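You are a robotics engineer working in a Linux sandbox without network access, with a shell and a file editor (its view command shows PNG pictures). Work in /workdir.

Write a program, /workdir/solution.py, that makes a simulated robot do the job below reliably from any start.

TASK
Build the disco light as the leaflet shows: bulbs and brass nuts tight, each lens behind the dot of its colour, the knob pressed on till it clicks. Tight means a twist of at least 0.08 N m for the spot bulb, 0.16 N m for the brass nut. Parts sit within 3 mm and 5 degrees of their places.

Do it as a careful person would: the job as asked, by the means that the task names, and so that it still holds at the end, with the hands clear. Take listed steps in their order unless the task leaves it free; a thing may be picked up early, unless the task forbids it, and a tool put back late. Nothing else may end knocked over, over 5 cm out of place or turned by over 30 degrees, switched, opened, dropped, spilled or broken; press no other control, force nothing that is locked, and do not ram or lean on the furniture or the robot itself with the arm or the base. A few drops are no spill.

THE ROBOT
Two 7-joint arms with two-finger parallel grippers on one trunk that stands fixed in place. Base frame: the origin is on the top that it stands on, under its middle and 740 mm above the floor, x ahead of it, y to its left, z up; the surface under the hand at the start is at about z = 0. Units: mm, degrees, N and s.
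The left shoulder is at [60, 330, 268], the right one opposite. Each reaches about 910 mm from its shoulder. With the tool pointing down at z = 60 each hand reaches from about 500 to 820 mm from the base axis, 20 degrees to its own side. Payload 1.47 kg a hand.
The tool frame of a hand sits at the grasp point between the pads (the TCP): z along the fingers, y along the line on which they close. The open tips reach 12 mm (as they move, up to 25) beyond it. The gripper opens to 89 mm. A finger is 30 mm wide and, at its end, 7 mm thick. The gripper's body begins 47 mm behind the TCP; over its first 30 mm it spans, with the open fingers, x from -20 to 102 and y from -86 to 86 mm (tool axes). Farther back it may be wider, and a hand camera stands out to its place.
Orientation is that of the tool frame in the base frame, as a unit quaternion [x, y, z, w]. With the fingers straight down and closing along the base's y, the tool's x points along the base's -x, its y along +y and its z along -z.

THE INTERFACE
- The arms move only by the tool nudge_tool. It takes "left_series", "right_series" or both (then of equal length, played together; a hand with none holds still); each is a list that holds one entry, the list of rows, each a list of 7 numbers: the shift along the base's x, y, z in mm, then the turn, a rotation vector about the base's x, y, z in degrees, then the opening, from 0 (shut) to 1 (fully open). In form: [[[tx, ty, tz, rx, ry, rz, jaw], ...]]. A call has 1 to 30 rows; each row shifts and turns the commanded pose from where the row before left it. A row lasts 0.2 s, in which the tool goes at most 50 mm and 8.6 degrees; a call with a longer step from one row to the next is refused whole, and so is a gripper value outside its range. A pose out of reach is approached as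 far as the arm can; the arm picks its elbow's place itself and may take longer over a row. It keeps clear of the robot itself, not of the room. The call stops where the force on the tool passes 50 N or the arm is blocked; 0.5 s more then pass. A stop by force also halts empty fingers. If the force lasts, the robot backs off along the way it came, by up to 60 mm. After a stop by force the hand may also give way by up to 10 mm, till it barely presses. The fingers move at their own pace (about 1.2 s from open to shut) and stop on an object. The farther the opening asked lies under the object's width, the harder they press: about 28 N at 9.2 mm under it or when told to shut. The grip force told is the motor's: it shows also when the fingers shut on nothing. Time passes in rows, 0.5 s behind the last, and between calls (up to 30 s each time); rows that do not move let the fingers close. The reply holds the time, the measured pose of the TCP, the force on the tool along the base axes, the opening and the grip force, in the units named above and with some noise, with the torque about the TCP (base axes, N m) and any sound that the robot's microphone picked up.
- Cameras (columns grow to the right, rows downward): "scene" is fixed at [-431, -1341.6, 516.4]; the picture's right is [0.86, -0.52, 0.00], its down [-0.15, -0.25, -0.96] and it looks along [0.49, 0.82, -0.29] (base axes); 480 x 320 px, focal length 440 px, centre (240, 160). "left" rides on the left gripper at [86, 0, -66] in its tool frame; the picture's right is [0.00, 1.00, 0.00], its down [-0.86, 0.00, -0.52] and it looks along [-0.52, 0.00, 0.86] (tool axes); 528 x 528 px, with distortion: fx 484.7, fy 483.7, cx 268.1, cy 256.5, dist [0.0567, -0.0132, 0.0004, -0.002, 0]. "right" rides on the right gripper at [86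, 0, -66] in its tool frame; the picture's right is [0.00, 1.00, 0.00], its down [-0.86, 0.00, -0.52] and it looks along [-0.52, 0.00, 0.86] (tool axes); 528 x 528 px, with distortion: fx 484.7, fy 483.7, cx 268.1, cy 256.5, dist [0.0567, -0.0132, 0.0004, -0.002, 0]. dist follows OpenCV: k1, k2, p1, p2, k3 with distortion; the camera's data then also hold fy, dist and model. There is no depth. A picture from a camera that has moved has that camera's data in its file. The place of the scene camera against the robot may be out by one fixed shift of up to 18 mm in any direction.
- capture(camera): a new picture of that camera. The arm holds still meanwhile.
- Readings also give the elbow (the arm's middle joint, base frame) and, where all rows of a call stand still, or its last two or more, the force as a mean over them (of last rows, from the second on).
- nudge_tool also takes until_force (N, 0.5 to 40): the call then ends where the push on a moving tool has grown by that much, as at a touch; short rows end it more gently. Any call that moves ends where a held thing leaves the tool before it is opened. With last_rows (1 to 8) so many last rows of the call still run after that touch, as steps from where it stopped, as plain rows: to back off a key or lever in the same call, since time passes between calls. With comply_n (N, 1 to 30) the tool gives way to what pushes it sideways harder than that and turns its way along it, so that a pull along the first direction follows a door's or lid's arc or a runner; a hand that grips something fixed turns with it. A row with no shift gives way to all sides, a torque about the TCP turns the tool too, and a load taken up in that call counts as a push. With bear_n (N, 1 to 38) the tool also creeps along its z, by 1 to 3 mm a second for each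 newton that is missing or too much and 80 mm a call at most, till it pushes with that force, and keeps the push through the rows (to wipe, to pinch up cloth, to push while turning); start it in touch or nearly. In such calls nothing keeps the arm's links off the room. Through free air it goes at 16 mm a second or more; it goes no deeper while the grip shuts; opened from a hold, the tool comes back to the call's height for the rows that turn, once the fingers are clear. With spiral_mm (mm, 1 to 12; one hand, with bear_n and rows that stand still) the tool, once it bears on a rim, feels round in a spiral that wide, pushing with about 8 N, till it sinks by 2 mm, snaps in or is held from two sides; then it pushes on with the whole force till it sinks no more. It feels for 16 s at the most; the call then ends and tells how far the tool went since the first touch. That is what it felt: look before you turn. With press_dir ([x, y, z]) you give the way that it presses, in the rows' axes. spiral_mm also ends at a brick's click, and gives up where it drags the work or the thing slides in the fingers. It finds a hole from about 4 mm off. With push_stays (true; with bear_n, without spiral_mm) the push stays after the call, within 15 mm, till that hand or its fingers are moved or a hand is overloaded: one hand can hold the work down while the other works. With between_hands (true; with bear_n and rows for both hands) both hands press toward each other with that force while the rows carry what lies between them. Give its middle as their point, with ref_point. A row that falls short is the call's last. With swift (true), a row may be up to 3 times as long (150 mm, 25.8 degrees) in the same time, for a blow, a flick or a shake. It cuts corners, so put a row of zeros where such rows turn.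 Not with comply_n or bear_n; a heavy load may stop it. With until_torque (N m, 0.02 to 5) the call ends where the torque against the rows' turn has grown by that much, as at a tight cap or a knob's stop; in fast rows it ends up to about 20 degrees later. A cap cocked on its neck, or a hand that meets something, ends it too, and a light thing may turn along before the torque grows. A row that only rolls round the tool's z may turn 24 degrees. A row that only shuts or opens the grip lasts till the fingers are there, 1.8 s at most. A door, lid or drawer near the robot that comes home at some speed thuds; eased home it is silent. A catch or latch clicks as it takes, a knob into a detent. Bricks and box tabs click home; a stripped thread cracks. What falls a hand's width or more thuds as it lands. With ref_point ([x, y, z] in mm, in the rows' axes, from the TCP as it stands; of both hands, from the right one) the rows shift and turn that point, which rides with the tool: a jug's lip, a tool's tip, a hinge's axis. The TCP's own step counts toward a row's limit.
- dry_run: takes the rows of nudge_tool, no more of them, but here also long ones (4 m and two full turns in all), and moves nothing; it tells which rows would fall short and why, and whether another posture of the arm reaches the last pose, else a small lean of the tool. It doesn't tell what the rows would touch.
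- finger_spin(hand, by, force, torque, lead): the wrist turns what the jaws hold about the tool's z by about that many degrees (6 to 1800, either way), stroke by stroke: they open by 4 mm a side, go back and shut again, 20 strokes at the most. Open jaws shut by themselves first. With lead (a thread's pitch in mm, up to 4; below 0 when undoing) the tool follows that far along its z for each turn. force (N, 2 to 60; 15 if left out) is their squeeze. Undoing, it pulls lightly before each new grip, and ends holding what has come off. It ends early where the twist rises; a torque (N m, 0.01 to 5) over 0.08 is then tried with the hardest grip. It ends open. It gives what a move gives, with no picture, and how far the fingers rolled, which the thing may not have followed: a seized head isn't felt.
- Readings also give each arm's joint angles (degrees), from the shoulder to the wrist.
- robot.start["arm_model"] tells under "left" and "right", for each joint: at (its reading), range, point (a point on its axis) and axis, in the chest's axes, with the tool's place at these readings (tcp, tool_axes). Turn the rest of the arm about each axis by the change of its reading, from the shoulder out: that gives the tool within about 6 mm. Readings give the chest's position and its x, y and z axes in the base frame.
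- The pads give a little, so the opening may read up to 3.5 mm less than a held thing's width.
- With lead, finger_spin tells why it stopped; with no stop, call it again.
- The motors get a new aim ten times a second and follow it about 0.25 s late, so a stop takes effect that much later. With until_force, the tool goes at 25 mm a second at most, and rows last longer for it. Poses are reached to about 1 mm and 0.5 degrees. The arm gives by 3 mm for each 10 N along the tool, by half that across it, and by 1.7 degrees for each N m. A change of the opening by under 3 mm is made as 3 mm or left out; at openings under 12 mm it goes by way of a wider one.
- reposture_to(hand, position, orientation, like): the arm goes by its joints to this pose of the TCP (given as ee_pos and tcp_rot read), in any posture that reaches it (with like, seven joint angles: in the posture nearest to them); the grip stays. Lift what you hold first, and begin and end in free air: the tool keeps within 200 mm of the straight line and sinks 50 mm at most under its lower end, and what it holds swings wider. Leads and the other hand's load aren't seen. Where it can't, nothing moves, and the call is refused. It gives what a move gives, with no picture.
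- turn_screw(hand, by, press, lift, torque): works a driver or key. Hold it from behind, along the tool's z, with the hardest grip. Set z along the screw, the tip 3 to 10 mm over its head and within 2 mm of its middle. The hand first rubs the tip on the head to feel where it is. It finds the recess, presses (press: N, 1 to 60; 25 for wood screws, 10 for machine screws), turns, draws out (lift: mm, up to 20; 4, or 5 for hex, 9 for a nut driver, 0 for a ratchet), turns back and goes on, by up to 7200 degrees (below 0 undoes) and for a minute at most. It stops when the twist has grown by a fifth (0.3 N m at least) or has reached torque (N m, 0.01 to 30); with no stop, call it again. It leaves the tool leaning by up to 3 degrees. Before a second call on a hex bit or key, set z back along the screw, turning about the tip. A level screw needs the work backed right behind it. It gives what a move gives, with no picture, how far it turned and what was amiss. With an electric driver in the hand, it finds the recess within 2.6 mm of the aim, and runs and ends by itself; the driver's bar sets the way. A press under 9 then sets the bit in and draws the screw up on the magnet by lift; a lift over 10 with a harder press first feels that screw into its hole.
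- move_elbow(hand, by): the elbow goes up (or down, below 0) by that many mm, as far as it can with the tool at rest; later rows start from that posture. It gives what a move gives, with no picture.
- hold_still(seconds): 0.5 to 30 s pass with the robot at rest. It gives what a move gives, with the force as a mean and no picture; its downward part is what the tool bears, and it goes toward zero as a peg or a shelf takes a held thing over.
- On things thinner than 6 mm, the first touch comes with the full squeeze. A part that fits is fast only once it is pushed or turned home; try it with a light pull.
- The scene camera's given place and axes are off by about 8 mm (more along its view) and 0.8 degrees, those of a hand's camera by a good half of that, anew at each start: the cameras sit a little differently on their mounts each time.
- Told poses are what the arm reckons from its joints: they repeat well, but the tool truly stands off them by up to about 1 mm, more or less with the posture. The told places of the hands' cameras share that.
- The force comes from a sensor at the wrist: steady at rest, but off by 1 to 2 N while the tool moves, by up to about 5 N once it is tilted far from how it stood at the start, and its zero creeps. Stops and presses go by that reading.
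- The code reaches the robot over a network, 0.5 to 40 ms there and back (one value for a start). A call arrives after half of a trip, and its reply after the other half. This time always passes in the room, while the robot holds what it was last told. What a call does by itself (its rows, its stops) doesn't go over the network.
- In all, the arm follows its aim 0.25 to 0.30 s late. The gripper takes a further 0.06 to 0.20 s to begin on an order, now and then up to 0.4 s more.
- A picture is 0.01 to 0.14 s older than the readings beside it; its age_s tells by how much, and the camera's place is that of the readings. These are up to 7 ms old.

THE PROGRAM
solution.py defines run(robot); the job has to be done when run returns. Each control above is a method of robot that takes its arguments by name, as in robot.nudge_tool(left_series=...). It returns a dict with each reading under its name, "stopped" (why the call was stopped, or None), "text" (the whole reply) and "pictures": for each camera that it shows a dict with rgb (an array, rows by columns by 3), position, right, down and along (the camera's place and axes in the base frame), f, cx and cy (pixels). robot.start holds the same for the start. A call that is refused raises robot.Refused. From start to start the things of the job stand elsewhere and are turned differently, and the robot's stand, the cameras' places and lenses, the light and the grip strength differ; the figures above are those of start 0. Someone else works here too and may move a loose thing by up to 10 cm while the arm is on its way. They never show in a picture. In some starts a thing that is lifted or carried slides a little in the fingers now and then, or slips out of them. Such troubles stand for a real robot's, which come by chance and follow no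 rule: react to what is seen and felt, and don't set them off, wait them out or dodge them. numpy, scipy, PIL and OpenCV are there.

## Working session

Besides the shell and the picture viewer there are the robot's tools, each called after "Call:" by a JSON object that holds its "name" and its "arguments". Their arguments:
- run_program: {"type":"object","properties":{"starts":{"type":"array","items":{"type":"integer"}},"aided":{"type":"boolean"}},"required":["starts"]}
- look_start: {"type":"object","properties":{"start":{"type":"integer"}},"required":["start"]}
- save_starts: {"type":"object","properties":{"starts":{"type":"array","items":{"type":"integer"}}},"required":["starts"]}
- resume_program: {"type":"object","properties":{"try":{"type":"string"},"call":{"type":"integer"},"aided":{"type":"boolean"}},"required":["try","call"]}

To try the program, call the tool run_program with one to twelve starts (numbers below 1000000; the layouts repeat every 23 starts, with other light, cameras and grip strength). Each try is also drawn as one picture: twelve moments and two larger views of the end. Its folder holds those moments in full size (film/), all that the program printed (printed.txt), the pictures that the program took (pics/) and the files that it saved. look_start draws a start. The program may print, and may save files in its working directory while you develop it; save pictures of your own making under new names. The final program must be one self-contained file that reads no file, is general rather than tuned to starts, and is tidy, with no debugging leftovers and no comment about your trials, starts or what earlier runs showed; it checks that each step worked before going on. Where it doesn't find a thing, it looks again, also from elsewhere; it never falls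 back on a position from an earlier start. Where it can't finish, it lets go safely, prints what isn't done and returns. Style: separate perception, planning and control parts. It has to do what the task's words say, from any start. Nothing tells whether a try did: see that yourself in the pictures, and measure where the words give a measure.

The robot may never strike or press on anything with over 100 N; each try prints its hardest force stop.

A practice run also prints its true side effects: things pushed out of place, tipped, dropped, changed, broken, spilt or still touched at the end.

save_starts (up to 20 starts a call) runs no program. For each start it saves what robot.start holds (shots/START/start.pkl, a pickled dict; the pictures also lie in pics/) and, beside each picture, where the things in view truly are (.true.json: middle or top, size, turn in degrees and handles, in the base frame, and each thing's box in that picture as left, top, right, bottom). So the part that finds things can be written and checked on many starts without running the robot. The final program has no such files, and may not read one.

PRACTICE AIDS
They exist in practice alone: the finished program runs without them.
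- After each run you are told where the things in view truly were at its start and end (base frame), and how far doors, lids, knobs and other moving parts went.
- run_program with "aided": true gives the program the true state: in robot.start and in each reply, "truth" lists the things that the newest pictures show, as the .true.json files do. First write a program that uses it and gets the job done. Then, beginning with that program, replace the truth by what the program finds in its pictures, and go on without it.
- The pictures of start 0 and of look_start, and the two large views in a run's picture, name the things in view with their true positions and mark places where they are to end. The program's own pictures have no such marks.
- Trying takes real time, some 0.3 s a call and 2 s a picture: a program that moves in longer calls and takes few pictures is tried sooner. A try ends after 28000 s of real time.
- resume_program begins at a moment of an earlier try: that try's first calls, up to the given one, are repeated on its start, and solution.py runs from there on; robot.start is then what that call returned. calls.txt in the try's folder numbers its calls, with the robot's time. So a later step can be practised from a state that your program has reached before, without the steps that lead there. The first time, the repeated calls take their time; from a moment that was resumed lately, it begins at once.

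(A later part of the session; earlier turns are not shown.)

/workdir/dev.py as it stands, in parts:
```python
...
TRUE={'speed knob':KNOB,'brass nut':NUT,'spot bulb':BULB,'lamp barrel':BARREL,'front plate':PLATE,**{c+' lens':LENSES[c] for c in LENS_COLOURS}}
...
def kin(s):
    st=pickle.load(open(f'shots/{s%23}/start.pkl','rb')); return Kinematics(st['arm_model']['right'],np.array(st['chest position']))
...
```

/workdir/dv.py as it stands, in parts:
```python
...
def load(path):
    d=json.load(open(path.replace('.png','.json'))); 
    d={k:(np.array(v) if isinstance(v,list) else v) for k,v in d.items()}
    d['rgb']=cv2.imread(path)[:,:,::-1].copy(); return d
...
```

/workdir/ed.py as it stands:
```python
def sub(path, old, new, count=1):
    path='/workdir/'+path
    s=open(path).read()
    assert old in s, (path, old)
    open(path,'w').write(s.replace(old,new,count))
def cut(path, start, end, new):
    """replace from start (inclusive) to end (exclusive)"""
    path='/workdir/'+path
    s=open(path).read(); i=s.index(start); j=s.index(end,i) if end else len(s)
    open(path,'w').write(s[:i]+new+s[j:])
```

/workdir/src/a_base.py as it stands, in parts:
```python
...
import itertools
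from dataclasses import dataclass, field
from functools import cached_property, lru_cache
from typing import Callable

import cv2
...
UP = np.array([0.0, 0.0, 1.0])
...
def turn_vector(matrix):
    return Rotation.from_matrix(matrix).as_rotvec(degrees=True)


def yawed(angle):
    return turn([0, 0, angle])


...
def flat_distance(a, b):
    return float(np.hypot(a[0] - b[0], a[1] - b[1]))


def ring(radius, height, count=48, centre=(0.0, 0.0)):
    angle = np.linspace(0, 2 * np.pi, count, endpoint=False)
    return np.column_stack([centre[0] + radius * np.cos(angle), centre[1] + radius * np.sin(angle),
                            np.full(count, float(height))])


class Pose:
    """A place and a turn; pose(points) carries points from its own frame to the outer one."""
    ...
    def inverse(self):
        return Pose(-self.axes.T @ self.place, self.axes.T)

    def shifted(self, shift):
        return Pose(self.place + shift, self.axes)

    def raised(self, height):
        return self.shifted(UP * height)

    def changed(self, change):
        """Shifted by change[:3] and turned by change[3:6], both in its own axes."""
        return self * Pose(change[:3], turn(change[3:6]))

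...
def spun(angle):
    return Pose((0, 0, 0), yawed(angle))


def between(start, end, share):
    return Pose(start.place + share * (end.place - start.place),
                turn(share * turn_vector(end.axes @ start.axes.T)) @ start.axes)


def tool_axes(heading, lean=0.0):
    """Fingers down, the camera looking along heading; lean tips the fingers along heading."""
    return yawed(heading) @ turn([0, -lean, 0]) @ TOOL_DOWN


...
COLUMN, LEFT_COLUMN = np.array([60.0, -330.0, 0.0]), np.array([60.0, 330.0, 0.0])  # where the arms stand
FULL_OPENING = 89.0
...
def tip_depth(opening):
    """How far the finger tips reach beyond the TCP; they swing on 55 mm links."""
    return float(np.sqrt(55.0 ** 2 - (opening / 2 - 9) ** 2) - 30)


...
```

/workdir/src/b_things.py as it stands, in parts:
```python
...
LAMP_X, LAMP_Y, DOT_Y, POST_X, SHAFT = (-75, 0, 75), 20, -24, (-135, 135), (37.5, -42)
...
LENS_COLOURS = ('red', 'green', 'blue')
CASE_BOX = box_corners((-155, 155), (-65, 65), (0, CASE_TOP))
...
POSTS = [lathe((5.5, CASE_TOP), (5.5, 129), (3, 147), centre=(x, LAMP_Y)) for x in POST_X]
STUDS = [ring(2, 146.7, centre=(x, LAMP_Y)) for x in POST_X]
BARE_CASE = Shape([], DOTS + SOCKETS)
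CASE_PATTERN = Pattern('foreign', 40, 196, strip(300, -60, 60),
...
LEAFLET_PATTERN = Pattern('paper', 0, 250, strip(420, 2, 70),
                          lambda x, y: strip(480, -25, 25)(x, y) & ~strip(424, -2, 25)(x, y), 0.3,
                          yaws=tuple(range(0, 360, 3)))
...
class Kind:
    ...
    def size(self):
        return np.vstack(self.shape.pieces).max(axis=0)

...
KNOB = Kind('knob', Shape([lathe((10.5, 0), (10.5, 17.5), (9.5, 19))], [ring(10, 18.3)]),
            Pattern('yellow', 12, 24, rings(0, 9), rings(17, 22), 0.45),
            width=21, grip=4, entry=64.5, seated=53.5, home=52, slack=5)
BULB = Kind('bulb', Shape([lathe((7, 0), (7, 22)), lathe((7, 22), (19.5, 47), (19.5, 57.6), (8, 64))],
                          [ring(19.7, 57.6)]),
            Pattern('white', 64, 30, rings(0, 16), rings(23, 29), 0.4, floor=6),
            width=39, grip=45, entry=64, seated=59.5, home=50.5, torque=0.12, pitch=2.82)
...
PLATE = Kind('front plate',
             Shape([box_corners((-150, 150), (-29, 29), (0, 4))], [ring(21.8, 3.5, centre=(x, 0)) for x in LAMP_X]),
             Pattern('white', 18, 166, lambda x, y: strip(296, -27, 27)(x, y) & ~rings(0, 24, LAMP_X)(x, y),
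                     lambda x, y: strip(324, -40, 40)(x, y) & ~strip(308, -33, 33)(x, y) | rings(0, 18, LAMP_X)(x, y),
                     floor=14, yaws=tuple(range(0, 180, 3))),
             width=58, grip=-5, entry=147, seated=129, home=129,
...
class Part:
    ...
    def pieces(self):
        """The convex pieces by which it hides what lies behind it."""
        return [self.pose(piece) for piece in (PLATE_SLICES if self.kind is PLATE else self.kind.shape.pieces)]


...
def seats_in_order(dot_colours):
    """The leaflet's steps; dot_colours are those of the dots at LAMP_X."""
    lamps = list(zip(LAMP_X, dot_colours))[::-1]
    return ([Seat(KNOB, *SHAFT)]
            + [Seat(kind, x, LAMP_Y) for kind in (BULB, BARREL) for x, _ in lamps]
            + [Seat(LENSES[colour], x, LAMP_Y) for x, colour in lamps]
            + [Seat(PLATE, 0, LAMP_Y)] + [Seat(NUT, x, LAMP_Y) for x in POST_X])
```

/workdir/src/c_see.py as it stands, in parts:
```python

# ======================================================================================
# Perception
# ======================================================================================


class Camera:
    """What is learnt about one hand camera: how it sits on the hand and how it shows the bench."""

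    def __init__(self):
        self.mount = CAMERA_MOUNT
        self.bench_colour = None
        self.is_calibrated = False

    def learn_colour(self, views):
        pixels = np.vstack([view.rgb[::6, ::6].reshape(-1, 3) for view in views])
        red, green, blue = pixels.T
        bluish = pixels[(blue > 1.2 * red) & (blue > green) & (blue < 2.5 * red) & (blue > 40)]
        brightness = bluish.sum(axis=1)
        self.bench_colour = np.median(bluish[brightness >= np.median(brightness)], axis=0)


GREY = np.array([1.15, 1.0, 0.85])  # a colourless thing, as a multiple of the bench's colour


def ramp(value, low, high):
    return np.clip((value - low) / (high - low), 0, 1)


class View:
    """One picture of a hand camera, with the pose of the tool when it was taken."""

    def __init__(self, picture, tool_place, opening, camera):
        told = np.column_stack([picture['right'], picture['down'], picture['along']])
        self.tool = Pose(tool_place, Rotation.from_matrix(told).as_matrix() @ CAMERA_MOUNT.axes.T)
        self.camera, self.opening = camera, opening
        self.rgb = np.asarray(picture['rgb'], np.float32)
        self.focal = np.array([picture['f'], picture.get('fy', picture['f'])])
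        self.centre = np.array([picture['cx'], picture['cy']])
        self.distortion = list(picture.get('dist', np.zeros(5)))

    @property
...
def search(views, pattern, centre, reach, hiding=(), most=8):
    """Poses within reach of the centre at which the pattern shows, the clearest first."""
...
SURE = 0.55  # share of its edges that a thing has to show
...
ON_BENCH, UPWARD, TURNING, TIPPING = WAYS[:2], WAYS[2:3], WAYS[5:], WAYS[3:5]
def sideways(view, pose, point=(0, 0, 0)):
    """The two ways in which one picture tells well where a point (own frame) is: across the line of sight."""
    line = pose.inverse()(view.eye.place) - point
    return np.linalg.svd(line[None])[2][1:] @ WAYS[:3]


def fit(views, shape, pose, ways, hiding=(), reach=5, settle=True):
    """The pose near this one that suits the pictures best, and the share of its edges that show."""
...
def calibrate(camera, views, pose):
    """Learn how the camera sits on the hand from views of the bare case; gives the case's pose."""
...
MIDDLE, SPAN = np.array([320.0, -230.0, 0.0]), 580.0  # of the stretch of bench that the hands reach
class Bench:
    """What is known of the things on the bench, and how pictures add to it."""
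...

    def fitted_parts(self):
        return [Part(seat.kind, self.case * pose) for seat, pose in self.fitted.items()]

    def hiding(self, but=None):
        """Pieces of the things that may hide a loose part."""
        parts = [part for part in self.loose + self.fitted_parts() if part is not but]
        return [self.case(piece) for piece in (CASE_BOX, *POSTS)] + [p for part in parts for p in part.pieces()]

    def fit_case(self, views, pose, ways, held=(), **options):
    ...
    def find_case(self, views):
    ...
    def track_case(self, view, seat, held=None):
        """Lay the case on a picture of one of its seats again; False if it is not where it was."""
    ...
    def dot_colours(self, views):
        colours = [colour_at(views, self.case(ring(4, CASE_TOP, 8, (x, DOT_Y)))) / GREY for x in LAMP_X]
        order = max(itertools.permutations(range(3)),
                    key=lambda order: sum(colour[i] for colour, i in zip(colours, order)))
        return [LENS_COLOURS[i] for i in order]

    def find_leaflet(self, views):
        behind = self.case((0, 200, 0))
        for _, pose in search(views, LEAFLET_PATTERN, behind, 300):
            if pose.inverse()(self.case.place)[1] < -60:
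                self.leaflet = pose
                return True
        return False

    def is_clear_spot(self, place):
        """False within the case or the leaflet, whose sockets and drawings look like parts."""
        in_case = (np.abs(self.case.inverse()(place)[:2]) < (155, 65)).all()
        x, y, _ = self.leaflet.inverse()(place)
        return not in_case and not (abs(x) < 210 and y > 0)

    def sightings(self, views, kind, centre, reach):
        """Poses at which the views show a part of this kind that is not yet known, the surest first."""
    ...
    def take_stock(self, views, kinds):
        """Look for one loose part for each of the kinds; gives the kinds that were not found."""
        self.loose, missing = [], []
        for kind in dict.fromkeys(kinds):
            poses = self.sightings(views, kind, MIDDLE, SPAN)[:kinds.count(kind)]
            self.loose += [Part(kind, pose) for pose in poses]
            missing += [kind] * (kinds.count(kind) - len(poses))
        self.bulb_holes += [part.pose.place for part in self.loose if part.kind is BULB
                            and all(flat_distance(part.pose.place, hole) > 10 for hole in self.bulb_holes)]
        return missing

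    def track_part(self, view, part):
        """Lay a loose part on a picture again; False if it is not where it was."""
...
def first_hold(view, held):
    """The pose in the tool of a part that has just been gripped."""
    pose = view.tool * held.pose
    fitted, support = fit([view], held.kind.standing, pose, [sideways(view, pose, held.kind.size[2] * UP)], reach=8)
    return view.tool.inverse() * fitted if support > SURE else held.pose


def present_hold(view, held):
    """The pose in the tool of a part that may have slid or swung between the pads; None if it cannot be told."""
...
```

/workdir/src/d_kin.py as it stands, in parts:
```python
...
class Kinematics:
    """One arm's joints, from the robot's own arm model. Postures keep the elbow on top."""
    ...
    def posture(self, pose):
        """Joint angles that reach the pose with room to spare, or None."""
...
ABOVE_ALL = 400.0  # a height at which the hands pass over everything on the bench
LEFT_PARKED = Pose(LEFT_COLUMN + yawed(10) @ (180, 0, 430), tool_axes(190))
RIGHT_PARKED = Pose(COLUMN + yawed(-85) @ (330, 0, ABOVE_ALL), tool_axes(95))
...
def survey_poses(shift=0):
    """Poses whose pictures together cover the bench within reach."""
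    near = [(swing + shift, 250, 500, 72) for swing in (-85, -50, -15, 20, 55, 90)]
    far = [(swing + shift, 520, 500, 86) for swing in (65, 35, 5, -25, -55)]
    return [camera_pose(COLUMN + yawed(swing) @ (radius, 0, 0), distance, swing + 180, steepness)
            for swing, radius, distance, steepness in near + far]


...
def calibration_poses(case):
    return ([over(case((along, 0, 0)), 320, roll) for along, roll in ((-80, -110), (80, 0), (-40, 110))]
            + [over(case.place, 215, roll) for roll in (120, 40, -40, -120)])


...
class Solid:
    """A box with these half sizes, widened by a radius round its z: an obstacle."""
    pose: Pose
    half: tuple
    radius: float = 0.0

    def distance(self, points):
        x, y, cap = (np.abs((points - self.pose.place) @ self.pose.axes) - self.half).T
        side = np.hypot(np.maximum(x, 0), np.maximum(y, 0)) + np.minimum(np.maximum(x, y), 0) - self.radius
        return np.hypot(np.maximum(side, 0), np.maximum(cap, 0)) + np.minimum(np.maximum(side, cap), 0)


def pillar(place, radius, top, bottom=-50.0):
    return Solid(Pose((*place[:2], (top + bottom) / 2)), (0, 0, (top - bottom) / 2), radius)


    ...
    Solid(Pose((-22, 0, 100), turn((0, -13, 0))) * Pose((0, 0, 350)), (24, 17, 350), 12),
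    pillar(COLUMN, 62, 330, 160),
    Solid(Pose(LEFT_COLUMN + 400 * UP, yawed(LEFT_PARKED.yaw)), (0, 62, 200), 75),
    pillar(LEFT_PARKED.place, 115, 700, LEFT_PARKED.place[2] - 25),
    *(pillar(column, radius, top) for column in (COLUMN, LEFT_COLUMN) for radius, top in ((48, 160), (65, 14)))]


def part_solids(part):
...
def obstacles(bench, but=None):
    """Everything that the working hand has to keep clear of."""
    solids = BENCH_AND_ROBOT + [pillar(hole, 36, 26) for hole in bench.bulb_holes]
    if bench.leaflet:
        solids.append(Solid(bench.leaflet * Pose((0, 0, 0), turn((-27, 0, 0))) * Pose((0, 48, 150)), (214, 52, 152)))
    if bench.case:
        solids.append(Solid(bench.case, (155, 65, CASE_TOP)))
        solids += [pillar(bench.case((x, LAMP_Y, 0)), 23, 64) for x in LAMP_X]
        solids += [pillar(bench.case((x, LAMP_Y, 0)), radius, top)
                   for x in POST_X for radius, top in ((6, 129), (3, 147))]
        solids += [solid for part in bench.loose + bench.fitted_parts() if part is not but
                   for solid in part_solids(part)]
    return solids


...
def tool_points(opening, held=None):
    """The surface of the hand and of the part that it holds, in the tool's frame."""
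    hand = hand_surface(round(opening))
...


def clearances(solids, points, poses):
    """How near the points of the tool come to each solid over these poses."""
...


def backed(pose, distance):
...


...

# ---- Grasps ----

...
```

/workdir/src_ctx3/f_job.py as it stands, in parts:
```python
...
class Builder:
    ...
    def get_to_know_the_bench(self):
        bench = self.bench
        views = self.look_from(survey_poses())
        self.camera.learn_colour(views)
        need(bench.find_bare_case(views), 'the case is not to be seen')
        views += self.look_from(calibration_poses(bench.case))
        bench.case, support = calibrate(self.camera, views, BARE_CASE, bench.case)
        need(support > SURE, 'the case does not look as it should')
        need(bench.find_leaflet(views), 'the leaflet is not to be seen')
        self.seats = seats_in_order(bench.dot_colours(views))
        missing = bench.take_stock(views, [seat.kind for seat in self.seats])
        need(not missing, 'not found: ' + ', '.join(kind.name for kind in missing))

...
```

```bash
cd /workdir && python3 - <<'E'
from ed import *
# ---------- planning ----------
sub('src/d_kin.py','''    """A box with these half sizes, widened by a radius round its z: an obstacle."""
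    pose: Pose
    half: tuple
    radius: float = 0.0
''','''    """An obstacle: a box with these half sizes, widened by a radius round its z and by a skin all round."""
    pose: Pose
    half: tuple
    radius: float = 0.0
    skin: float = 0.0
''')
sub('src/d_kin.py','''        return np.hypot(np.maximum(side, 0), np.maximum(cap, 0)) + np.minimum(np.maximum(side, cap), 0)
''','''        return np.hypot(np.maximum(side, 0), np.maximum(cap, 0)) + np.minimum(np.maximum(side, cap), 0) - self.skin
''')
sub('src/d_kin.py','''    pillar(COLUMN, 62, 330, 160),
''','''    Solid(Pose(COLUMN + (17, 0, 64.5)), (0, 0, 9.5), skin=69.5),  # the room that the robot keeps round its arm's foot
    Solid(Pose(COLUMN + (7, 0, 176.5)), (0, 0, 123.5), skin=66),
''')
sub('src/d_kin.py','''    *(pillar(column, radius, top) for column in (COLUMN, LEFT_COLUMN) for radius, top in ((48, 160), (65, 14)))]
''','''    *(pillar(column, radius, top) for column in (COLUMN, LEFT_COLUMN) for radius, top in ((48, 160), (65, 14)))]
LOOSE_THINGS = Solid(Pose((0, 0, 0)), (2000, 2000, 80))  # the layer in which they stand, wherever they are moved to
''')
sub('src/d_kin.py','''    """Everything that the working hand has to keep clear of."""''','''    """Everything that the working hand has to keep clear of, but for one loose part or the part on one seat."""''')
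sub('src/d_kin.py','''bench.loose + bench.fitted_parts() if part is not but
                   for solid in part_solids(part)]''','''bench.parts(but) for solid in part_solids(part)]''')
cut('src/d_kin.py','# ---- Grasps ----',None,'''# ---- Where the hand works ----

FINGER_GAP = 7.0  # between an open finger and the part
HOVER = 85.0  # how far back the hand looks and travels
SPIN_START, SPIN_STROKE = -80.0, 170.0  # the wrist's angles while it screws


def open_for(kind):
    return kind.width + 2 * FINGER_GAP


def grip_frame(kind, lean=0.0, offset=0.0):
    """The tool in the frame of the part that it holds. A leaning hand grips with its pads' low corners."""
    along = np.clip(0.6 * lean, -11, 11)
    axes = tool_axes(0, lean)
    height = kind.grip + (15 - abs(along)) * abs(np.sin(np.radians(lean)))
    return Pose((offset, 0, height) - axes @ (along, 0, tip_depth(kind.width)), axes)


def press_frame(kind, lean):
    """The tool in the frame of a part on whose top its shut finger tips stand."""
    axes = tool_axes(0, lean)
    return Pose(kind.size[2] * UP - axes @ (14 * np.sign(lean), 0, tip_depth(0)), axes)


def grip_rise(kind):
    """How far the fingers have to rise from their grip to be clear of the part."""
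    return max(kind.size[2] - kind.grip + 8, 30)


@dataclass(eq=False)
class Station:
    """Where the hand works on a part, and the way down to there: from hover by above to low."""
    base: Pose  # of the part
    grip: Pose  # the tool in the part's frame
    opening: float
    rise: float
    slanted: bool = False  # the last stretch goes along the fingers, not straight down
    spin: float = 0.0  # of the grip round the part's axis
    cost: float = 0.0

    @property
    def low(self):
        return self.base * spun(self.spin) * self.grip

    @property
    def above(self):
        low = self.low
        return backed(low, -self.rise / low.axes[2, 2]) if self.slanted else low.raised(self.rise)

    @property
    def hover(self):
        return backed(self.above, HOVER)


class Planner:
    """Chooses stations and routes for the working hand among the things that are known."""

    def __init__(self, bench, kinematics):
        self.bench, self.kinematics = bench, kinematics
        self.shunned = []  # poses of the tool that the arm turned out not to reach

    def route(self, start, joints, goal, opening, held=None, but=None):
        solids = obstacles(self.bench, but) + [LOOSE_THINGS]
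        return route(self.kinematics, start, joints, goal, tool_points(opening, held), solids)

    def cost(self, station, solids, screwed=0.0):
        """How awkward the station is, if the hand is to screw that far down there; None if it cannot be done."""
        low = station.low
        if low.axes[2, 2] > -0.4:
            return None
        poses = [low, station.above, station.hover]
        if screwed:
            poses += [low.changed((0, 0, screwed, 0, 0, roll)) for roll in np.linspace(0, SPIN_STROKE, 8)]
        postures = []
        for pose in poses[:4] + poses[4:][-1:]:
            postures.append(self.kinematics.posture(pose))
            if postures[-1] is None:
                return None
        if screwed and postures[0][6] > 0:
            return None
        near = [solid for solid in solids if solid.distance(low.place[None])[0] < 300]
        room = clearances(near, tool_points(station.opening), poses)
        if room.min() < 1.0:
            return None
        wrist = abs(postures[0][6] - SPIN_START * bool(screwed))
        folded = max(max(posture[3] for posture in postures) - 175, 0)
        shunned = sum(np.linalg.norm(pose.place - low.place) < 20
                      and np.linalg.norm(turn_vector(pose.axes @ low.axes.T)) < 5 for pose in self.shunned)
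        return float((np.maximum(14 - room, 0) ** 2).sum() / 10 + (wrist / 50) ** 2 + folded ** 2 + 100 * shunned)

    def options(self, kind, station, but=None, **cost_options):
        """The station at those spins at which it can be done, the easiest first."""
        solids = obstacles(self.bench, but)
        spins = [replace(station, spin=spin) for spin in kind.turns]
        return sorted((replace(each, cost=each.cost + cost) for each in spins
                       if (cost := self.cost(each, solids, **cost_options)) is not None), key=attrgetter('cost'))

    def for_placing(self, seat, grip):
        kind = seat.kind
        base = self.bench.case * seat.pose(kind.seated)
        return self.options(kind, Station(base, grip, open_for(kind), kind.depth + 8))

    def for_pressing(self, seat):
        kind, base = seat.kind, self.bench.case * self.bench.fitted[seat]
        stations = [Station(base, press_frame(kind, lean), 0, 10, cost=0.4 * abs(lean)) for lean in (0, 15, -15, 30, -30)]
        return sorted((each for station in stations for each in self.options(kind, station, seat)),
                      key=attrgetter('cost'))

    def for_screwing(self, seat):
        kind, pose = seat.kind, self.bench.fitted[seat]
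        station = Station(self.bench.case * pose, grip_frame(kind), open_for(kind) + 4, grip_rise(kind))
        return self.options(kind, station, seat, screwed=max(pose.place[2] - kind.home, 1))

    def grasps(self, seat):
        """(part, station at it, station at the seat) for the ways to bring a loose part to the seat."""
        kind, found = seat.kind, []
        for lean, offset in kind.grips:
            cost = 0.4 * abs(lean) + 30 * abs(offset) / kind.size[0]
            if any(pick.cost + place.cost < cost for _, pick, place in found):
                continue
            grip = grip_frame(kind, lean, offset)
            places = self.for_placing(seat, grip)
            for part in [part for part in self.bench.loose if part.kind is kind and places]:
                station = Station(part.pose, grip, open_for(kind), grip_rise(kind), kind is not BULB, cost=cost)
                found += [(part, pick, places[0]) for pick in self.options(kind, station, part)[:4]]
        return sorted(found, key=lambda grasp: grasp[1].cost + grasp[2].cost)

    def for_taking(self, seat):
        """(part, station) of the grasps, the easiest first, from which there is a clear way to the seat."""
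        for part, pick, place in self.grasps(seat)[:12]:
            held = Part(part.kind, pick.grip.inverse())
            if self.route(pick.hover, self.kinematics.posture(pick.hover), place.hover, part.kind.width, held, part):
                yield part, pick
''')
sub('src/a_base.py','from dataclasses import dataclass, field\n','from collections import Counter\nfrom dataclasses import dataclass, field, replace\n')
sub('src/a_base.py','from typing import Callable\n','from operator import attrgetter\nfrom typing import Callable\n')
# ---------- bench ----------
sub('src/c_see.py','''    def fitted_parts(self):
        return [Part(seat.kind, self.case * pose) for seat, pose in self.fitted.items()]

    def hiding(self, but=None):
        """Pieces of the things that may hide a loose part."""
        parts = [part for part in self.loose + self.fitted_parts() if part is not but]
        return [self.case(piece) for piece in (CASE_BOX, *POSTS)] + [p for part in parts for p in part.pieces()]
''','''    def parts(self, but=None):
        """The loose and the fitted parts, but for one loose part or the part on one seat."""
        return ([part for part in self.loose if part is not but]
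                + [Part(seat.kind, self.case * pose) for seat, pose in self.fitted.items() if seat is not but])

    def hiding(self, but=None):
        """Pieces of the things that may hide a part."""
        return ([self.case(piece) for piece in (CASE_BOX, *POSTS)]
                + [piece for part in self.parts(but) for piece in part.pieces()])
''')
E
grep -n "height_on" -A12 src/c_see.py | head -20; cat t4.py
```

```text
347:    def height_on(self, views, seat):
348-        """How high the part stands on this seat; None if the pictures show none there."""
349-        kind = seat.kind
350-        hiding = [piece for other, pose in self.fitted.items() if other is not seat
351-                  for piece in Part(other.kind, self.case * pose).pieces()]
352-        fits = [fit(views, kind.standing, self.case * seat.pose(height), [UPWARD], hiding, reach=10)
353-                for height in {kind.home, kind.seated, kind.entry}]
354-        pose, support = max(fits, key=lambda each: each[1])
355-        return (self.case.inverse() * pose).place[2] if support > SURE else None
356-
357-    def dot_colours(self, views):
358-        colours = [colour_at(views, self.case(ring(4, CASE_TOP, 8, (x, DOT_Y)))) / GREY for x in LAMP_X]
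359-        order = max(itertools.permutations(range(3)),
exec(open('dev.py').read())
import collections
IM=[];R=collections.defaultdict(list); rng=np.random.default_rng(0)
for r in sys.argv[1:]:
    V,cam=loadrun(r); case=None
    for i,v in enumerate(V):
        b=bench_of(v.log)
        if v.tag=='put_on' or (v.tag=='' and not v.held and len(b.fitted)>len(V[i-1].log['fitted'])):
            b.case=case or b.case
            near=V[i-1].tag=='put_on'
            seats=seats_in_order(LENS_COLOURS); seat=seats[len(b.fitted)] if v.held else list(b.fitted)[-1]
            if not v.held: b.fitted.pop(seat)
            k=seat.kind
            hid=Part(v.held.kind,v.tool*v.held.pose).pieces() if v.held else []
            if not v.held: b.fitted[seat]=seat.pose(k.home)
            ways=[sideways(v,b.case,seat.pose(k.seated).place)]+([TURNING] if k in (KNOB,BULB) else [])
            p,s=b.fit_case([v],b.case,ways,hid,reach=8)
            a=rng.uniform(0,360); w=b.case.changed((*(yawed(a)@(rng.uniform(10,60),0,0)),0,0,rng.uniform(-8,8)))
            _,sw=b.fit_case([v],w,ways,hid,reach=8)
            t=[t for t in v.truth if t['name']=='disco light case'][0]
            out=[s,sw,np.linalg.norm(p.place-b.case.place),flat_distance(p.place,t['centre']),p.place[2],wrapped(p.yaw-t['yaw'])]
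            if s>SURE: case=b.case=p
            if not v.held:
                hid=[pc for o,ps in b.fitted.items() if o is not seat for pc in Part(o.kind,b.case*ps).pieces()]; fs=[fit([v],k.standing,b.case*seat.pose(h),[UPWARD],hid,reach=10) for h in {k.home,k.seated,k.entry}]
                q,sq=max(fs,key=lambda e:e[1]); out+=[sq,(b.case.inverse()*q).place[2]-k.home]
                if sq<0.68 or abs(out[-1])>1.6: IM.append(overlay(v,k.standing,q,hid,size=400,text=f'{r} {v.n} {sq:.2f} {out[-1]:.1f}'))
            R[(k.name[-4:],'after' if not v.held else 'near' if near else 'hover')].append(out)
print('support wrong shift err z yaw | part support dz')
for k,a in sorted(R.items()):
    a=np.array(a); print(f'{str(k):20}',len(a),' '.join(f'{lo:5.2f}..{hi:5.2f}' for j,(lo,hi) in enumerate(zip(a.min(0),a.max(0)))))

print(len(IM)); mosaic(IM[:9],'v/a.png',3,1)
```

```bash
cd /workdir && python3 - <<'E'
from ed import *
cut('src/c_see.py','    def height_on(self, views, seat):','    def dot_colours','''    def shows_on(self, view, seat):
        """Whether one picture shows the part on this seat where it is believed to be."""
        kind, pose = seat.kind, self.case * self.fitted[seat]
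        ways = [sideways(view, pose, kind.size[2] * UP)]
        fitted, support = fit([view], kind.standing, pose, ways, self.hiding(but=seat), reach=8)
        return support > SURE and np.linalg.norm(fitted.place - pose.place) < 2.5

    def height_on(self, views, seat):
        """How high a part stands on this seat, by pictures from several sides; None if they show none there."""
        kind = seat.kind
        fits = [fit(views, kind.standing, self.case * seat.pose(height), [ON_BENCH, UPWARD], self.hiding(but=seat))
                for height in np.arange(kind.home, kind.entry + 6, 6)]
        pose, support = max(fits, key=lambda each: each[1])
        place = self.case.inverse()(pose.place)
        return place[2] if support > SURE and flat_distance(place, (seat.x, seat.y)) < 3 else None

''')
cut('src/c_see.py','''        """Look for one loose part for each of the kinds; gives''','        self.bulb_holes +=','''        """Look for one loose part for each of the kinds."""
        self.loose = []
        for kind in dict.fromkeys(kinds):
            self.loose += [Part(kind, pose) for pose in self.sightings(views, kind, MIDDLE, SPAN)[:kinds.count(kind)]]
''')
sub('src/c_see.py','''for hole in self.bulb_holes)]
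        return missing
''','''for hole in self.bulb_holes)]
''')
sub('src/b_things.py','''STUDS = [ring(2, 146.7, centre=(x, LAMP_Y)) for x in POST_X]
''','')
open('src/e_control.py','w').write('''

# ======================================================================================
# Control
# ======================================================================================

SQUEEZE = 11.0  # how far under a part's width the fingers are sent
TOUCH = 5.0  # the push that counts as a touch
STILL = np.zeros(6)


class Setback(Exception):
    """A step did not work out."""


def need(success, trouble):
    if not success:
        raise Setback(trouble)
    return success


def row_between(start, end):
    return np.r_[end.place - start.place, turn_vector(end.axes @ start.axes.T)]


class Arm:
    """Moves one arm and its fingers, and keeps what the robot last told of them."""

    def __init__(self, robot, hand):
        self.robot, self.hand = robot, hand
        self.reply = robot.start
        self.kinematics = Kinematics(robot.start['arm_model'][hand], np.array(robot.start['chest position']))
        self.aim = self.pose
        self.opening = FULL_OPENING
        self.held = None  # the part in the fingers, with its pose in the tool's frame
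        self.way_out = []  # (direction, height) of the stretches that lead back into free air, the last one first
        self.sounds = ''

    def reading(self, name):
        return self.reply[f'{self.hand}_{name}']

    @property
    def pose(self):
        return Pose(self.reading('ee_pos'), Rotation.from_quat(self.reading('tcp_rot')).as_matrix())

    @property
    def joints(self):
        return np.array(self.reading('joint angles'), float)

    @property
    def width(self):
        return float(self.reading('gripper_width'))

    def _ask(self, control, **arguments):
        try:
            return getattr(self.robot, control)(**arguments)
        except self.robot.Refused as refusal:
            raise Setback(f'the robot refused a move: {refusal}') from refusal

    def _act(self, control, aim=None, **arguments):
        """Run a control; gives why it was stopped. Rows count from the aim, which the readings scatter round."""
        self.reply = self._ask(control, **arguments)
        self.sounds += str(self.reply.get('heard') or '')
        stopped = str(self.reply['stopped'] or '')
        if aim is None or stopped or np.linalg.norm(aim.place - self.pose.place) > 6:
            self.aim = self.pose
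        else:
            self.aim = between(aim, self.pose, 0.3)
        if self.held and (self.width < self.held.kind.width - 4 or 'left the tool' in stopped):
            kind, self.held = self.held.kind, None
            raise Setback(f'the {kind.name} slipped out of the fingers')
        return stopped

    def _series(self, rows):
        return {f'{self.hand}_series': [[[*map(float, row), self.opening / FULL_OPENING] for row in rows]]}

    def _glide(self, target, step, **options):
        start, whole = self.aim, row_between(self.aim, target)
        count = int(np.ceil(max(np.linalg.norm(whole[:3]) / step, np.linalg.norm(whole[3:]) / 7)))
        for done in range(0, count if np.abs(whole).max() > 0.25 else 0, 30):
            rows = min(30, count - done)
            aim = between(start, target, (done + rows) / count)
            if stopped := self._act('nudge_tool', aim, **self._series([whole / count] * rows), **options):
                return stopped
        return ''

    def reaches(self, poses):
        """Whether the robot reckons that the tool can go straight from pose to pose."""
        rows = [row_between(*pair) for pair in zip([self.aim, *poses], poses)]
        return 'fall short' not in self._ask('dry_run', **self._series(rows))['text']

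    def move(self, target):
        """Go straight to the target, through free air."""
        need(not self._glide(target, 30), 'the hand was stopped on its way')

    def feel(self, target, step=2.0):
        """Go gently toward the target; True at a touch."""
        stopped = self._glide(target, step, until_force=TOUCH)
        need(not stopped or 'force' in stopped, 'the hand was stopped on its way')
        return bool(stopped)

    def descend(self, start, end, step=5.0):
        """Feel the way down from start to end, and note the way back; True at a touch."""
        self.move(start)
        self.way_out.append((start.place - end.place, start.place[2]))
        return self.feel(end, step)

    def withdraw(self):
        while self.way_out:
            direction, height = self.way_out[-1]
            self.move(self.aim.shifted(direction * max(height - self.aim.place[2], 0) / direction[2]))
            self.way_out.pop()

    def swing(self, goal, joints):
        """Go by the joints, in short legs."""
        postures = np.linspace(self.joints, joints, int(abs(joints[0] - self.joints[0]) / 50) + 2)[1:]
        for pose, posture in zip([*map(self.kinematics.tool_pose, postures[:-1]), goal], postures):
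            stopped = self._act('reposture_to', pose, hand=self.hand, position=pose.place.tolist(),
                                orientation=Rotation.from_matrix(pose.axes).as_quat().tolist(), like=posture.tolist())
            need(not stopped, 'the arm was stopped on its way')

    def open_to(self, opening):
        self.held, self.opening = None, float(np.clip(opening, 0, FULL_OPENING))
        self._act('nudge_tool', self.aim, **self._series([STILL]))

    def clasp(self, kind):
        """Shut the fingers on a part of this kind; False if they do not meet one."""
        self.open_to(kind.width - SQUEEZE)
        return abs(self.width - kind.width) < 3

    def press(self, force):
        self._act('nudge_tool', **self._series([STILL] * 15), bear_n=force, press_dir=[0, 0, -1])

    def seek_hole(self, radius):
        """Press down what the fingers hold and feel round with it till it sinks."""
        self._act('nudge_tool', **self._series([STILL] * 5), bear_n=10, spiral_mm=radius, press_dir=[0, 0, -1])

    def screw(self, kind, degrees):
        """Screw the part that stands between the fingers; gives how far they rolled and whether it came tight."""
        stopped = self._act('finger_spin', hand=self.hand, by=degrees, force=15, torque=kind.torque, lead=kind.pitch)
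        self.open_to(open_for(kind))
        return self.reply_rolled, 'rose to the torque' in stopped

    def picture(self):
        return self._ask('capture', camera=self.hand)['pictures'][self.hand]
'''.replace('''        self.open_to(open_for(kind))
        return self.reply_rolled, ''','''        rolled = self.reply.get('fingers rolled', 0)
        self.open_to(open_for(kind))
        return rolled, '''))
open('src/f_job.py','w').write('''

# ======================================================================================
# The job
# ======================================================================================

ATTEMPTS = 6  # at one step
SCREW_RUN = 720  # degrees after which the arm takes up its posture afresh


class Builder:
    """Does the leaflet's steps with the right arm; the left one only gets out of the way."""

    def __init__(self, robot):
        self.arm, self.left_arm = Arm(robot, 'right'), Arm(robot, 'left')
        self.camera, self.bench = Camera(), Bench()
        self.planner = Planner(self.bench, self.arm.kinematics)
        self.todo = seats_in_order(LENS_COLOURS)
        self.survey_shifts = itertools.cycle((0, 7, -7, 4, -4))
        self.origin = None  # the station at which the held part was taken
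        self.rolled = Counter()  # how far the part on each seat has been screwed

    # ---- Getting about and looking ----

    def travel(self, goal):
        arm = self.arm
        arm.withdraw()
        way = need(self.planner.route(arm.aim, arm.joints, goal, arm.width, arm.held), 'there is no clear way')
        arm.move(way[0][0])
        for stage in way[1:]:
            arm.swing(*stage)
        arm.move(goal)

    def go_over(self, options):
        """Travel to the easiest of the stations that the arm really gets down to; options() lists them."""
        arm = self.arm
        for _ in range(ATTEMPTS):
            station = next((each for each in options()
                            if self.planner.route(arm.aim, arm.joints, each.hover, arm.width, arm.held)), None)
            need(station, 'the hand cannot get there')
            self.travel(station.hover)
            if arm.reaches([station.above, station.low]):
                return station
            self.planner.shunned.append(station.low)
        raise Setback('the arm does not reach there')

    def look(self):
        return View(self.arm.picture(), self.arm.pose.place, self.arm.width, self.camera)

    def look_from(self, poses):
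        views = []
        for pose in poses:
            self.travel(pose)
            views.append(self.look())
        return views

    def make_room(self):
        for arm in (self.arm, self.left_arm):
            arm.move(Pose((*arm.aim.place[:2], ABOVE_ALL), arm.aim.axes))
        self.left_arm.swing(LEFT_PARKED, self.left_arm.kinematics.posture(LEFT_PARKED))

    def survey(self):
        """Look over the whole bench: for the case, the leaflet, the seat in work and the loose parts."""
        bench, camera = self.bench, self.camera
        views = self.look_from(survey_poses(next(self.survey_shifts)))
        if not camera.is_calibrated:
            camera.learn_colour(views)
        need(bench.find_case(views), 'the case is not to be seen')
        bench.find_leaflet(views)
        if camera.is_calibrated:
            bench.check_seat(views, self.todo[0])
        else:
            views += self.look_from(calibration_poses(bench.case))
            bench.case = calibrate(camera, views, bench.case)
            need(camera.is_calibrated, 'the case does not look as it should')
            self.todo = seats_in_order(bench.dot_colours(views))
        bench.take_stock(views, [seat.kind for seat in self.todo if seat not in bench.fitted])

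    # ---- Moving a part ----

    def fetch(self, seat):
        arm, bench, kind = self.arm, self.bench, seat.kind
        need(any(part.kind is kind for part in bench.loose), f'the {kind.name} is not to be seen')
        arm.open_to(open_for(kind))
        station = self.go_over(lambda: self.planner.for_taking(seat))
        part = station.part
        for stretch in (attrgetter('hover', 'above'), attrgetter('above', 'low')):
            need(bench.track_part(self.look(), part), f'the {kind.name} is not where it was')
            station.base = part.pose
            need(not arm.descend(*stretch(station)), f'the hand met something on its way to the {kind.name}')
        need(arm.clasp(kind), f'the fingers missed the {kind.name}')
        bench.loose.remove(part)
        self.origin = station
        arm.held = Part(kind, station.grip.inverse())
        arm.held.pose = first_hold(self.look(), arm.held)
        arm.withdraw()

    def aim_again(self, seat, station):
        """Correct the station by a picture of the held part and the case; False if the case is not there."""
        view, held = self.look(), self.arm.held
        held.pose = present_hold(view, held) or held.pose
        is_there = self.bench.track_case(view, seat, held)
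        station.base, station.grip = self.bench.case * seat.pose(seat.kind.seated), held.pose.inverse()
        return is_there

    def set_down(self, station, fall, spiral):
        """Lower the held part, the last `fall` mm by feel; True if it comes to bear where it belongs."""
        arm = self.arm

        def is_short():
            return (arm.pose * arm.held.pose).place[2] > station.base.place[2] + arm.held.kind.slack

        touched = arm.descend(station.above, station.low.raised(-fall), step=2)
        if touched and is_short():
            arm.seek_hole(spiral)
        return touched and not is_short()

    def put_on(self, seat):
        arm, kind = self.arm, seat.kind
        station = self.go_over(lambda: self.planner.for_placing(seat, arm.held.pose.inverse()))
        need(self.aim_again(seat, station), 'the case is not where it was')
        need(not arm.descend(station.hover, station.above), f'the {kind.name} met something over the case')
        for spiral in (3, 5, 7):
            self.aim_again(seat, station)
            if self.set_down(station, 4, spiral):
                break
            arm.withdraw(1)
        else:
            raise Setback(f'the {kind.name} does not go on')
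        self.bench.fitted[seat], self.rolled[seat] = seat.pose(kind.seated), 0
        arm.open_to(open_for(kind))
        arm.withdraw()

    def put_back(self):
        arm, station = self.arm, self.origin
        self.travel(station.hover)
        if not arm.descend(station.hover, station.above):
            self.set_down(station, 4, 3)
        arm.open_to(station.opening)

    # ---- Making it fast ----

    def press_home(self, seat):
        arm = self.arm
        arm.open_to(0)
        station = self.go_over(lambda: self.planner.for_pressing(seat))
        need(not arm.descend(station.hover, station.above)
             and arm.descend(station.above, station.low.raised(-6), step=2), 'the fingers missed the knob')
        for force in (20, 30):
            if 'snap' not in arm.sounds:
                arm.press(force)
        arm.withdraw()
        need('snap' in arm.sounds, 'the knob did not click')

    def screw_down(self, seat):
        arm, kind = self.arm, seat.kind
        due, tight = 360 * (kind.seated - kind.home) / kind.pitch, False
        while not tight:
            need(self.rolled[seat] < 2 * due, f'the {kind.name} does not come tight')
            self.bench.fitted[seat] = seat.pose(np.interp(self.rolled[seat], (0, due), (kind.seated, kind.home)))
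            arm.open_to(open_for(kind))
            station = self.go_over(lambda: self.planner.for_screwing(seat))
            need(not arm.descend(station.hover, station.above) and not arm.descend(station.above, station.low),
                 f'the hand met something on its way to the {kind.name}')
            rolled, tight = arm.screw(kind, SCREW_RUN)
            self.rolled[seat] += rolled
            need(rolled or tight, f'the {kind.name} cannot be turned')
            arm.withdraw()
        need(self.rolled[seat] > 0.7 * due, f'the {kind.name} sticks before it is down')

    # ---- All together ----

    def fit_part(self, seat):
        bench, kind = self.bench, seat.kind
        is_new = seat not in bench.fitted
        if is_new:
            self.fetch(seat)
            self.put_on(seat)
        if kind is KNOB:
            self.press_home(seat)
        if kind.torque:
            self.screw_down(seat)
        bench.fitted[seat] = seat.pose(kind.home)
        need(not is_new or bench.shows_on(self.look(), seat), f'the {kind.name} does not show in its place')

    def free_hand(self):
        arm = self.arm
        if arm.held:
            arm.withdraw()
            self.put_back()
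        elif arm.way_out:
            arm.open_to(open_for(self.todo[0].kind))
        arm.withdraw()

    def build(self):
        """Work through the seats. After a setback the hand is freed and the bench is surveyed afresh."""
        self.make_room()
        setbacks = 0
        while self.todo:
            try:
                self.free_hand()
                self.survey()
                while self.todo:
                    self.fit_part(self.todo[0])
                    del self.todo[0]
                    setbacks = 0
            except Setback:
                setbacks += 1
                if setbacks == ATTEMPTS:
                    raise

    def stand_down(self):
        self.free_hand()
        self.travel(RIGHT_PARKED)


def run(robot):
    builder = Builder(robot)
    for step in (builder.build, builder.stand_down):
        try:
            step()
        except Setback as setback:
            print('Stopped:', setback)
    if builder.todo:
        print('Not done:', ', '.join(seat.kind.name for seat in builder.todo))
''')
sub('src/e_control.py','''    def withdraw(self):
        while self.way_out:
''','''    def withdraw(self, keep=0):
        """Go back the way that the hand came down, but for its first `keep` stretches."""
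        while len(self.way_out) > keep:
''')
sub('src/c_see.py','''    def height_on(self, views, seat):
        """How high a part stands on this seat, by pictures from several sides; None if they show none there."""
        kind = seat.kind
        fits = [fit(views, kind.standing, self.case * seat.pose(height), [ON_BENCH, UPWARD], self.hiding(but=seat))
                for height in np.arange(kind.home, kind.entry + 6, 6)]
        pose, support = max(fits, key=lambda each: each[1])
        place = self.case.inverse()(pose.place)
        return place[2] if support > SURE and flat_distance(place, (seat.x, seat.y)) < 3 else None
''','''    def check_seat(self, views, seat):
        """Tell by pictures from several sides whether its part has gone onto this seat."""
        kind = seat.kind
        fits = [fit(views, kind.standing, self.case * seat.pose(height), [ON_BENCH, UPWARD], self.hiding(but=seat))
                for height in (kind.home, kind.seated)]
        pose, support = max(fits, key=lambda each: each[1])
        x, y, height = self.case.inverse()(pose.place)
        self.fitted.pop(seat, None)
        if support > SURE and flat_distance((x, y), (seat.x, seat.y)) < 3 and height < kind.seated + kind.slack:
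            self.fitted[seat] = seat.pose(np.clip(height, kind.home, kind.seated))
''')
sub('src/c_see.py','''        behind = self.case((0, 200, 0))
        for _, pose in search(views, LEAFLET_PATTERN, behind, 300):
            if pose.inverse()(self.case.place)[1] < -60:
                self.leaflet = pose
                return True
        return False
''','''        self.leaflet = next((pose for _, pose in search(views, LEAFLET_PATTERN, self.case((0, 200, 0)), 300)
                             if pose.inverse()(self.case.place)[1] < -60), self.leaflet)
''')
sub('src/c_see.py','''        in_case = (np.abs(self.case.inverse()(place)[:2]) < (155, 65)).all()
        x, y, _ = self.leaflet.inverse()(place)
        return not in_case and not (abs(x) < 210 and y > 0)
''','''        in_case = (np.abs(self.case.inverse()(place)[:2]) < (155, 65)).all()
        x, y, _ = self.leaflet.inverse()(place)
        return not in_case and not (abs(x) < 210 and y > 0)
''')
sub('src/f_job.py','''        bench.find_leaflet(views)
''','''        bench.find_leaflet(views)
        need(bench.leaflet, 'the leaflet is not to be seen')
''')
sub('src/d_kin.py','''    slanted: bool = False  # the last stretch goes along the fingers, not straight down
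''','''    slanted: bool = False  # the last stretch goes along the fingers, not straight down
    part: Part = None  # the loose one that is taken there
''')
cut('src/d_kin.py','    def grasps(self, seat):',None,'''    def grasps(self, seat):
        """Pairs of stations, at a loose part and at the seat, that go together; the easiest first."""
        kind, found = seat.kind, []
        for lean, offset in kind.grips:
            cost = 0.4 * abs(lean) + 30 * abs(offset) / kind.size[0]
            if any(pick.cost + place.cost < cost for pick, place in found):
                continue
            grip = grip_frame(kind, lean, offset)
            places = self.for_placing(seat, grip)
            for part in [part for part in self.bench.loose if part.kind is kind and places]:
                station = Station(part.pose, grip, open_for(kind), grip_rise(kind), kind is not BULB, part, cost=cost)
                found += [(pick, places[0]) for pick in self.options(kind, station, part)[:4]]
        return sorted(found, key=lambda pair: pair[0].cost + pair[1].cost)

    def for_taking(self, seat):
        """Stations at the loose parts from which there is a clear way on to the seat."""
        kind = seat.kind
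        return (pick for pick, place in self.grasps(seat)[:12]
                if self.route(pick.hover, self.kinematics.posture(pick.hover), place.hover, kind.width,
                              Part(kind, pick.grip.inverse()), pick.part))
''')
E
cat > t6.py <<'E'
exec(open('dev.py').read())
# planning check over all layouts, from the true places
import json
NAMES=TRUE
def things(s):
    T={}
    for k in (s,s+23):
        for f in glob.glob(f'shots/{k}/pics/*.true.json'):
            for t in json.load(open(f))['things']: T[t['name'],round(t['centre'][0]/10),round(t['centre'][1]/10)]=t
    return list(T.values())
def world(s):
    K=kin(s); b=Bench()
    for t in things(s):
        p=Pose([*t['centre'][:2],0],yawed(t['yaw']))
        if 'case' in t['name']: b.case=p
        elif t['name']=='leaflet': b.leaflet=p*Pose([0,-96,0])
        elif t['name'] in NAMES:
            k=NAMES[t['name']]; b.loose.append(Part(k,Pose(p.place+(0,0,k.pattern.floor),p.axes if k is PLATE else None)))
    b.bulb_holes=[p.pose.place for p in b.loose if p.kind is BULB]
    return b,K
def lean_of(st): return np.degrees(np.arctan2(st.grip.axes[0,2],-st.grip.axes[2,2]))
if __name__=='__main__':
  for s in map(int,sys.argv[1:]):
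    b,K=world(s); out=[]; t0=time.time(); P=Planner(b,K)
    for seat in seats_in_order(LENS_COLOURS):
        if not any(p.kind is seat.kind for p in b.loose): out.append(seat.kind.name[:4]+':?')
        else:
            g=next(P.for_taking(seat),None)
            if not g: out.append(seat.kind.name[:4]+':NONE'); b.loose.remove([p for p in b.loose if p.kind is seat.kind][0])
            else:
                b.loose.remove(g.part); pl=P.for_placing(seat,g.grip)[0]
                out.append(f"{seat.kind.name[:3]}:{g.cost:.0f}+{pl.cost:.0f}"+(f"/{lean_of(g):.0f}" if abs(lean_of(g))>1 else '')+(f"@{g.grip.place[0]:.0f}" if seat.kind is PLATE else ''))
        b.fitted[seat]=seat.pose(seat.kind.seated)
        if seat.kind.torque and not P.for_screwing(seat): out[-1]+='!NOSPIN'
        if seat.kind is KNOB:
            o=P.for_pressing(seat); out[-1]+=f'(p{o[0].cost:.0f}/{lean_of(o[0]):.0f})' if o else '!NOPRESS'
        b.fitted[seat]=seat.pose(seat.kind.home)
    print(s,' '.join(out),f'{time.time()-t0:.0f}s',flush=True)
E
export OMP_NUM_THREADS=1; (python3 t6.py 0 2 4 6 8 10 12 14 16 18 20 22 > v/p0.txt 2>&1 &  python3 t6.py 1 3 5 7 9 11 13 15 17 19 21 > v/p1.txt 2>&1; wait); cat v/p0.txt v/p1.txt
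```

```text
0 kno:34+4/27(p6/15) bul:0+0 bul:1+0 bulb:? bar:0+1 bar:0+0 bar:0+0 blu:0+5 gre:0+5 red:0+5 fro:1+5@0 nut:13+1/10 nut:17+1/20 20s
2 kno:13+4/10(p0/0) bul:0+0 bul:0+0 bul:1+0 bar:0+1 bar:0+0 bar:0+0 blu:0+5 gre:0+5 red:0+5 fro:1+5@0 nut:8+1 nut:24+1/35 20s
4 kno:17+4/20(p6/15) bul:0+0 bul:0+0 bulb:? bar:0+1 bar:0+1 bar:0+0 blu:0+5 gre:0+5 red:0+5 fro:0+6@0 nut:13+1/10 nut:13+1/10 19s
6 kno:24+4/27(p6/15) bul:0+0 bul:0+0 bul:0+0 bar:0+1 bar:0+1 bar:0+0 blu:0+5 gre:0+5 red:0+5 fro:0+6@0 nut:13+1/10 nut:20+1/27 19s
8 kno:21+4/27(p6/15) bul:0+0 bul:0+0 bul:0+0 bar:0+1 bar:0+1 bar:0+0 blu:0+5 gre:0+5 red:0+5 fro:1+6@0 nut:8+1 nut:17+1/20 17s
10 knob:NONE(p0/0) bul:0+0 bul:0+0 bul:4+0/10 bar:0+1 bar:0+0 bar:0+0 blu:0+5 gre:0+5 red:0+5 fro:0+5@0 nut:8+1 nut:17+1/20 22s
12 kno:9+3(p0/0) bul:5+0/10 bul:8+0/20 bul:13+0/20 bar:0+0 bar:0+1 bar:0+1 blu:0+5 gre:0+5 red:0+5 fro:6+6@0 nut:8+1 nut:8+1 32s
14 kno:14+4/10(p6/15) bul:0+0 bul:0+0 bul:0+0 bar:0+1 bar:0+0 bar:0+0 blu:0+5 gre:19+6/27 red:0+5 fro:1+5@0 nut:8+1 nut:17+1/20 25s
16 kno:17+4/20(p12/15) bul:4+0/10 bul:0+0 bul:0+0 bar:4+0/10 bar:0+0 bar:1+0 blu:0+5 gre:0+5 red:0+5 fro:1+4@0 nut:15+1/10 nut:18+1/20 23s
18 kno:57+4/20(p6/15) bul:0+0 bulb:? bulb:? bar:0+1 bar:0+0 bar:0+0 blu:0+5 gre:0+5 red:0+5 fro:1+5@0 nut:8+1 nut:13+1/10 19s
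20 kno:32+4/35(p6/15) bul:0+0 bul:0+0 bul:0+0 bar:0+1 bar:0+0 bar:0+0 blu:0+5 gre:0+5 red:0+5 fro:1+5@0 nut:8+1 nut:13+1/10 20s
22 kno:43+4/27(p12/30) bul:4+0/10 bul:0+0 bul:0+0 bar:4+0/10 bar:0+0 bar:0+0 blu:4+4/10 gre:0+5 red:0+5 fro:0+4@0 nut:17+1/20 nut:17+1/20 25s
1 kno:13+4/10(p0/0) bul:0+0 bul:0+0 bul:0+0 bar:0+1 bar:0+1 bar:0+0 blu:0+5 gre:0+5 red:0+5 fro:0+6@0 nut:8+1 nut:30+1/35 21s
3 kno:13+4/10(p0/0) bul:0+0 bul:0+0 bul:0+0 bar:0+1 bar:0+1 bar:0+0 blu:0+5 gre:20+6/27 red:0+5 fro:1+6@0 nut:13+1/10 nut:20+1/27 25s
5 kno:18+4/10(p0/0) bul:0+0 bul:0+0 bul:0+0 bar:0+1 bar:0+1 bar:0+0 blu:0+5 gre:18+6/27 red:0+5 fro:1+6@0 nut:8+1 nut:13+1/10 21s
7 kno:9+3(p0/0) bul:4+0/10 bul:8+0/20 bul:8+0/20 bar:0+0 bar:0+1 bar:0+1 blu:0+5 gre:0+5 red:0+5 fro:17+5@-55 nut:8+1 nut:8+1 55s
9 kno:13+4/10(p6/15) bul:0+0 bul:0+0 bul:0+0 bar:0+1 bar:0+0 bar:0+0 blu:0+5 gre:0+5 red:0+5 fro:0+5@0 nut:8+1 nut:20+1/27 20s
11 kno:9+3(p0/0) bul:5+0/10 bul:9+0/20 bul:11+0/27 bar:0+0 bar:0+0 bar:0+1 blu:0+5 gre:0+5 red:0+5 fro:8+5@0 nut:8+1 nut:8+1 29s
13 kno:17+4/20(p0/0) bul:8+0/20 bul:11+0/27 bul:8+0/20 bar:0+0 bar:0+0 bar:0+1 blu:0+5 gre:0+5 red:0+5 fro:6+5@0 nut:8+1 nut:8+1 27s
15 kno:44+4/35(p6/15) bul:0+0 bul:0+0 bul:0+0 bar:0+1 bar:0+1 bar:0+0 blu:0+5 gre:0+5 red:0+5 fro:1+6@0 nut:13+1/10 nut:13+1/10 22s
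17 knob:NONE(p6/15) bul:0+0 bul:0+0 bul:0+0 bar:0+1 bar:0+1 bar:0+0 blu:0+5 gre:0+5 red:0+5 fro:1+6@0 nut:13+1/10 nut:20+1/27 22s
19 kno:38+4/20(p6/15) bul:0+0 bul:0+0 bulb:? bar:0+1 bar:0+0 bar:0+0 blu:0+5 gre:1+5 red:0+5 fro:1+5@0 nut:8+1 nut:20+1/27 20s
21 knob:NONE(p0/0) bul:0+0 bul:0+0 bulb:? bar:0+1 bar:0+0 bar:0+0 blu:0+5 gre:8+6/20 red:0+5 fro:1+5@0 nut:13+1/10 nut:24+1/27 22s
```

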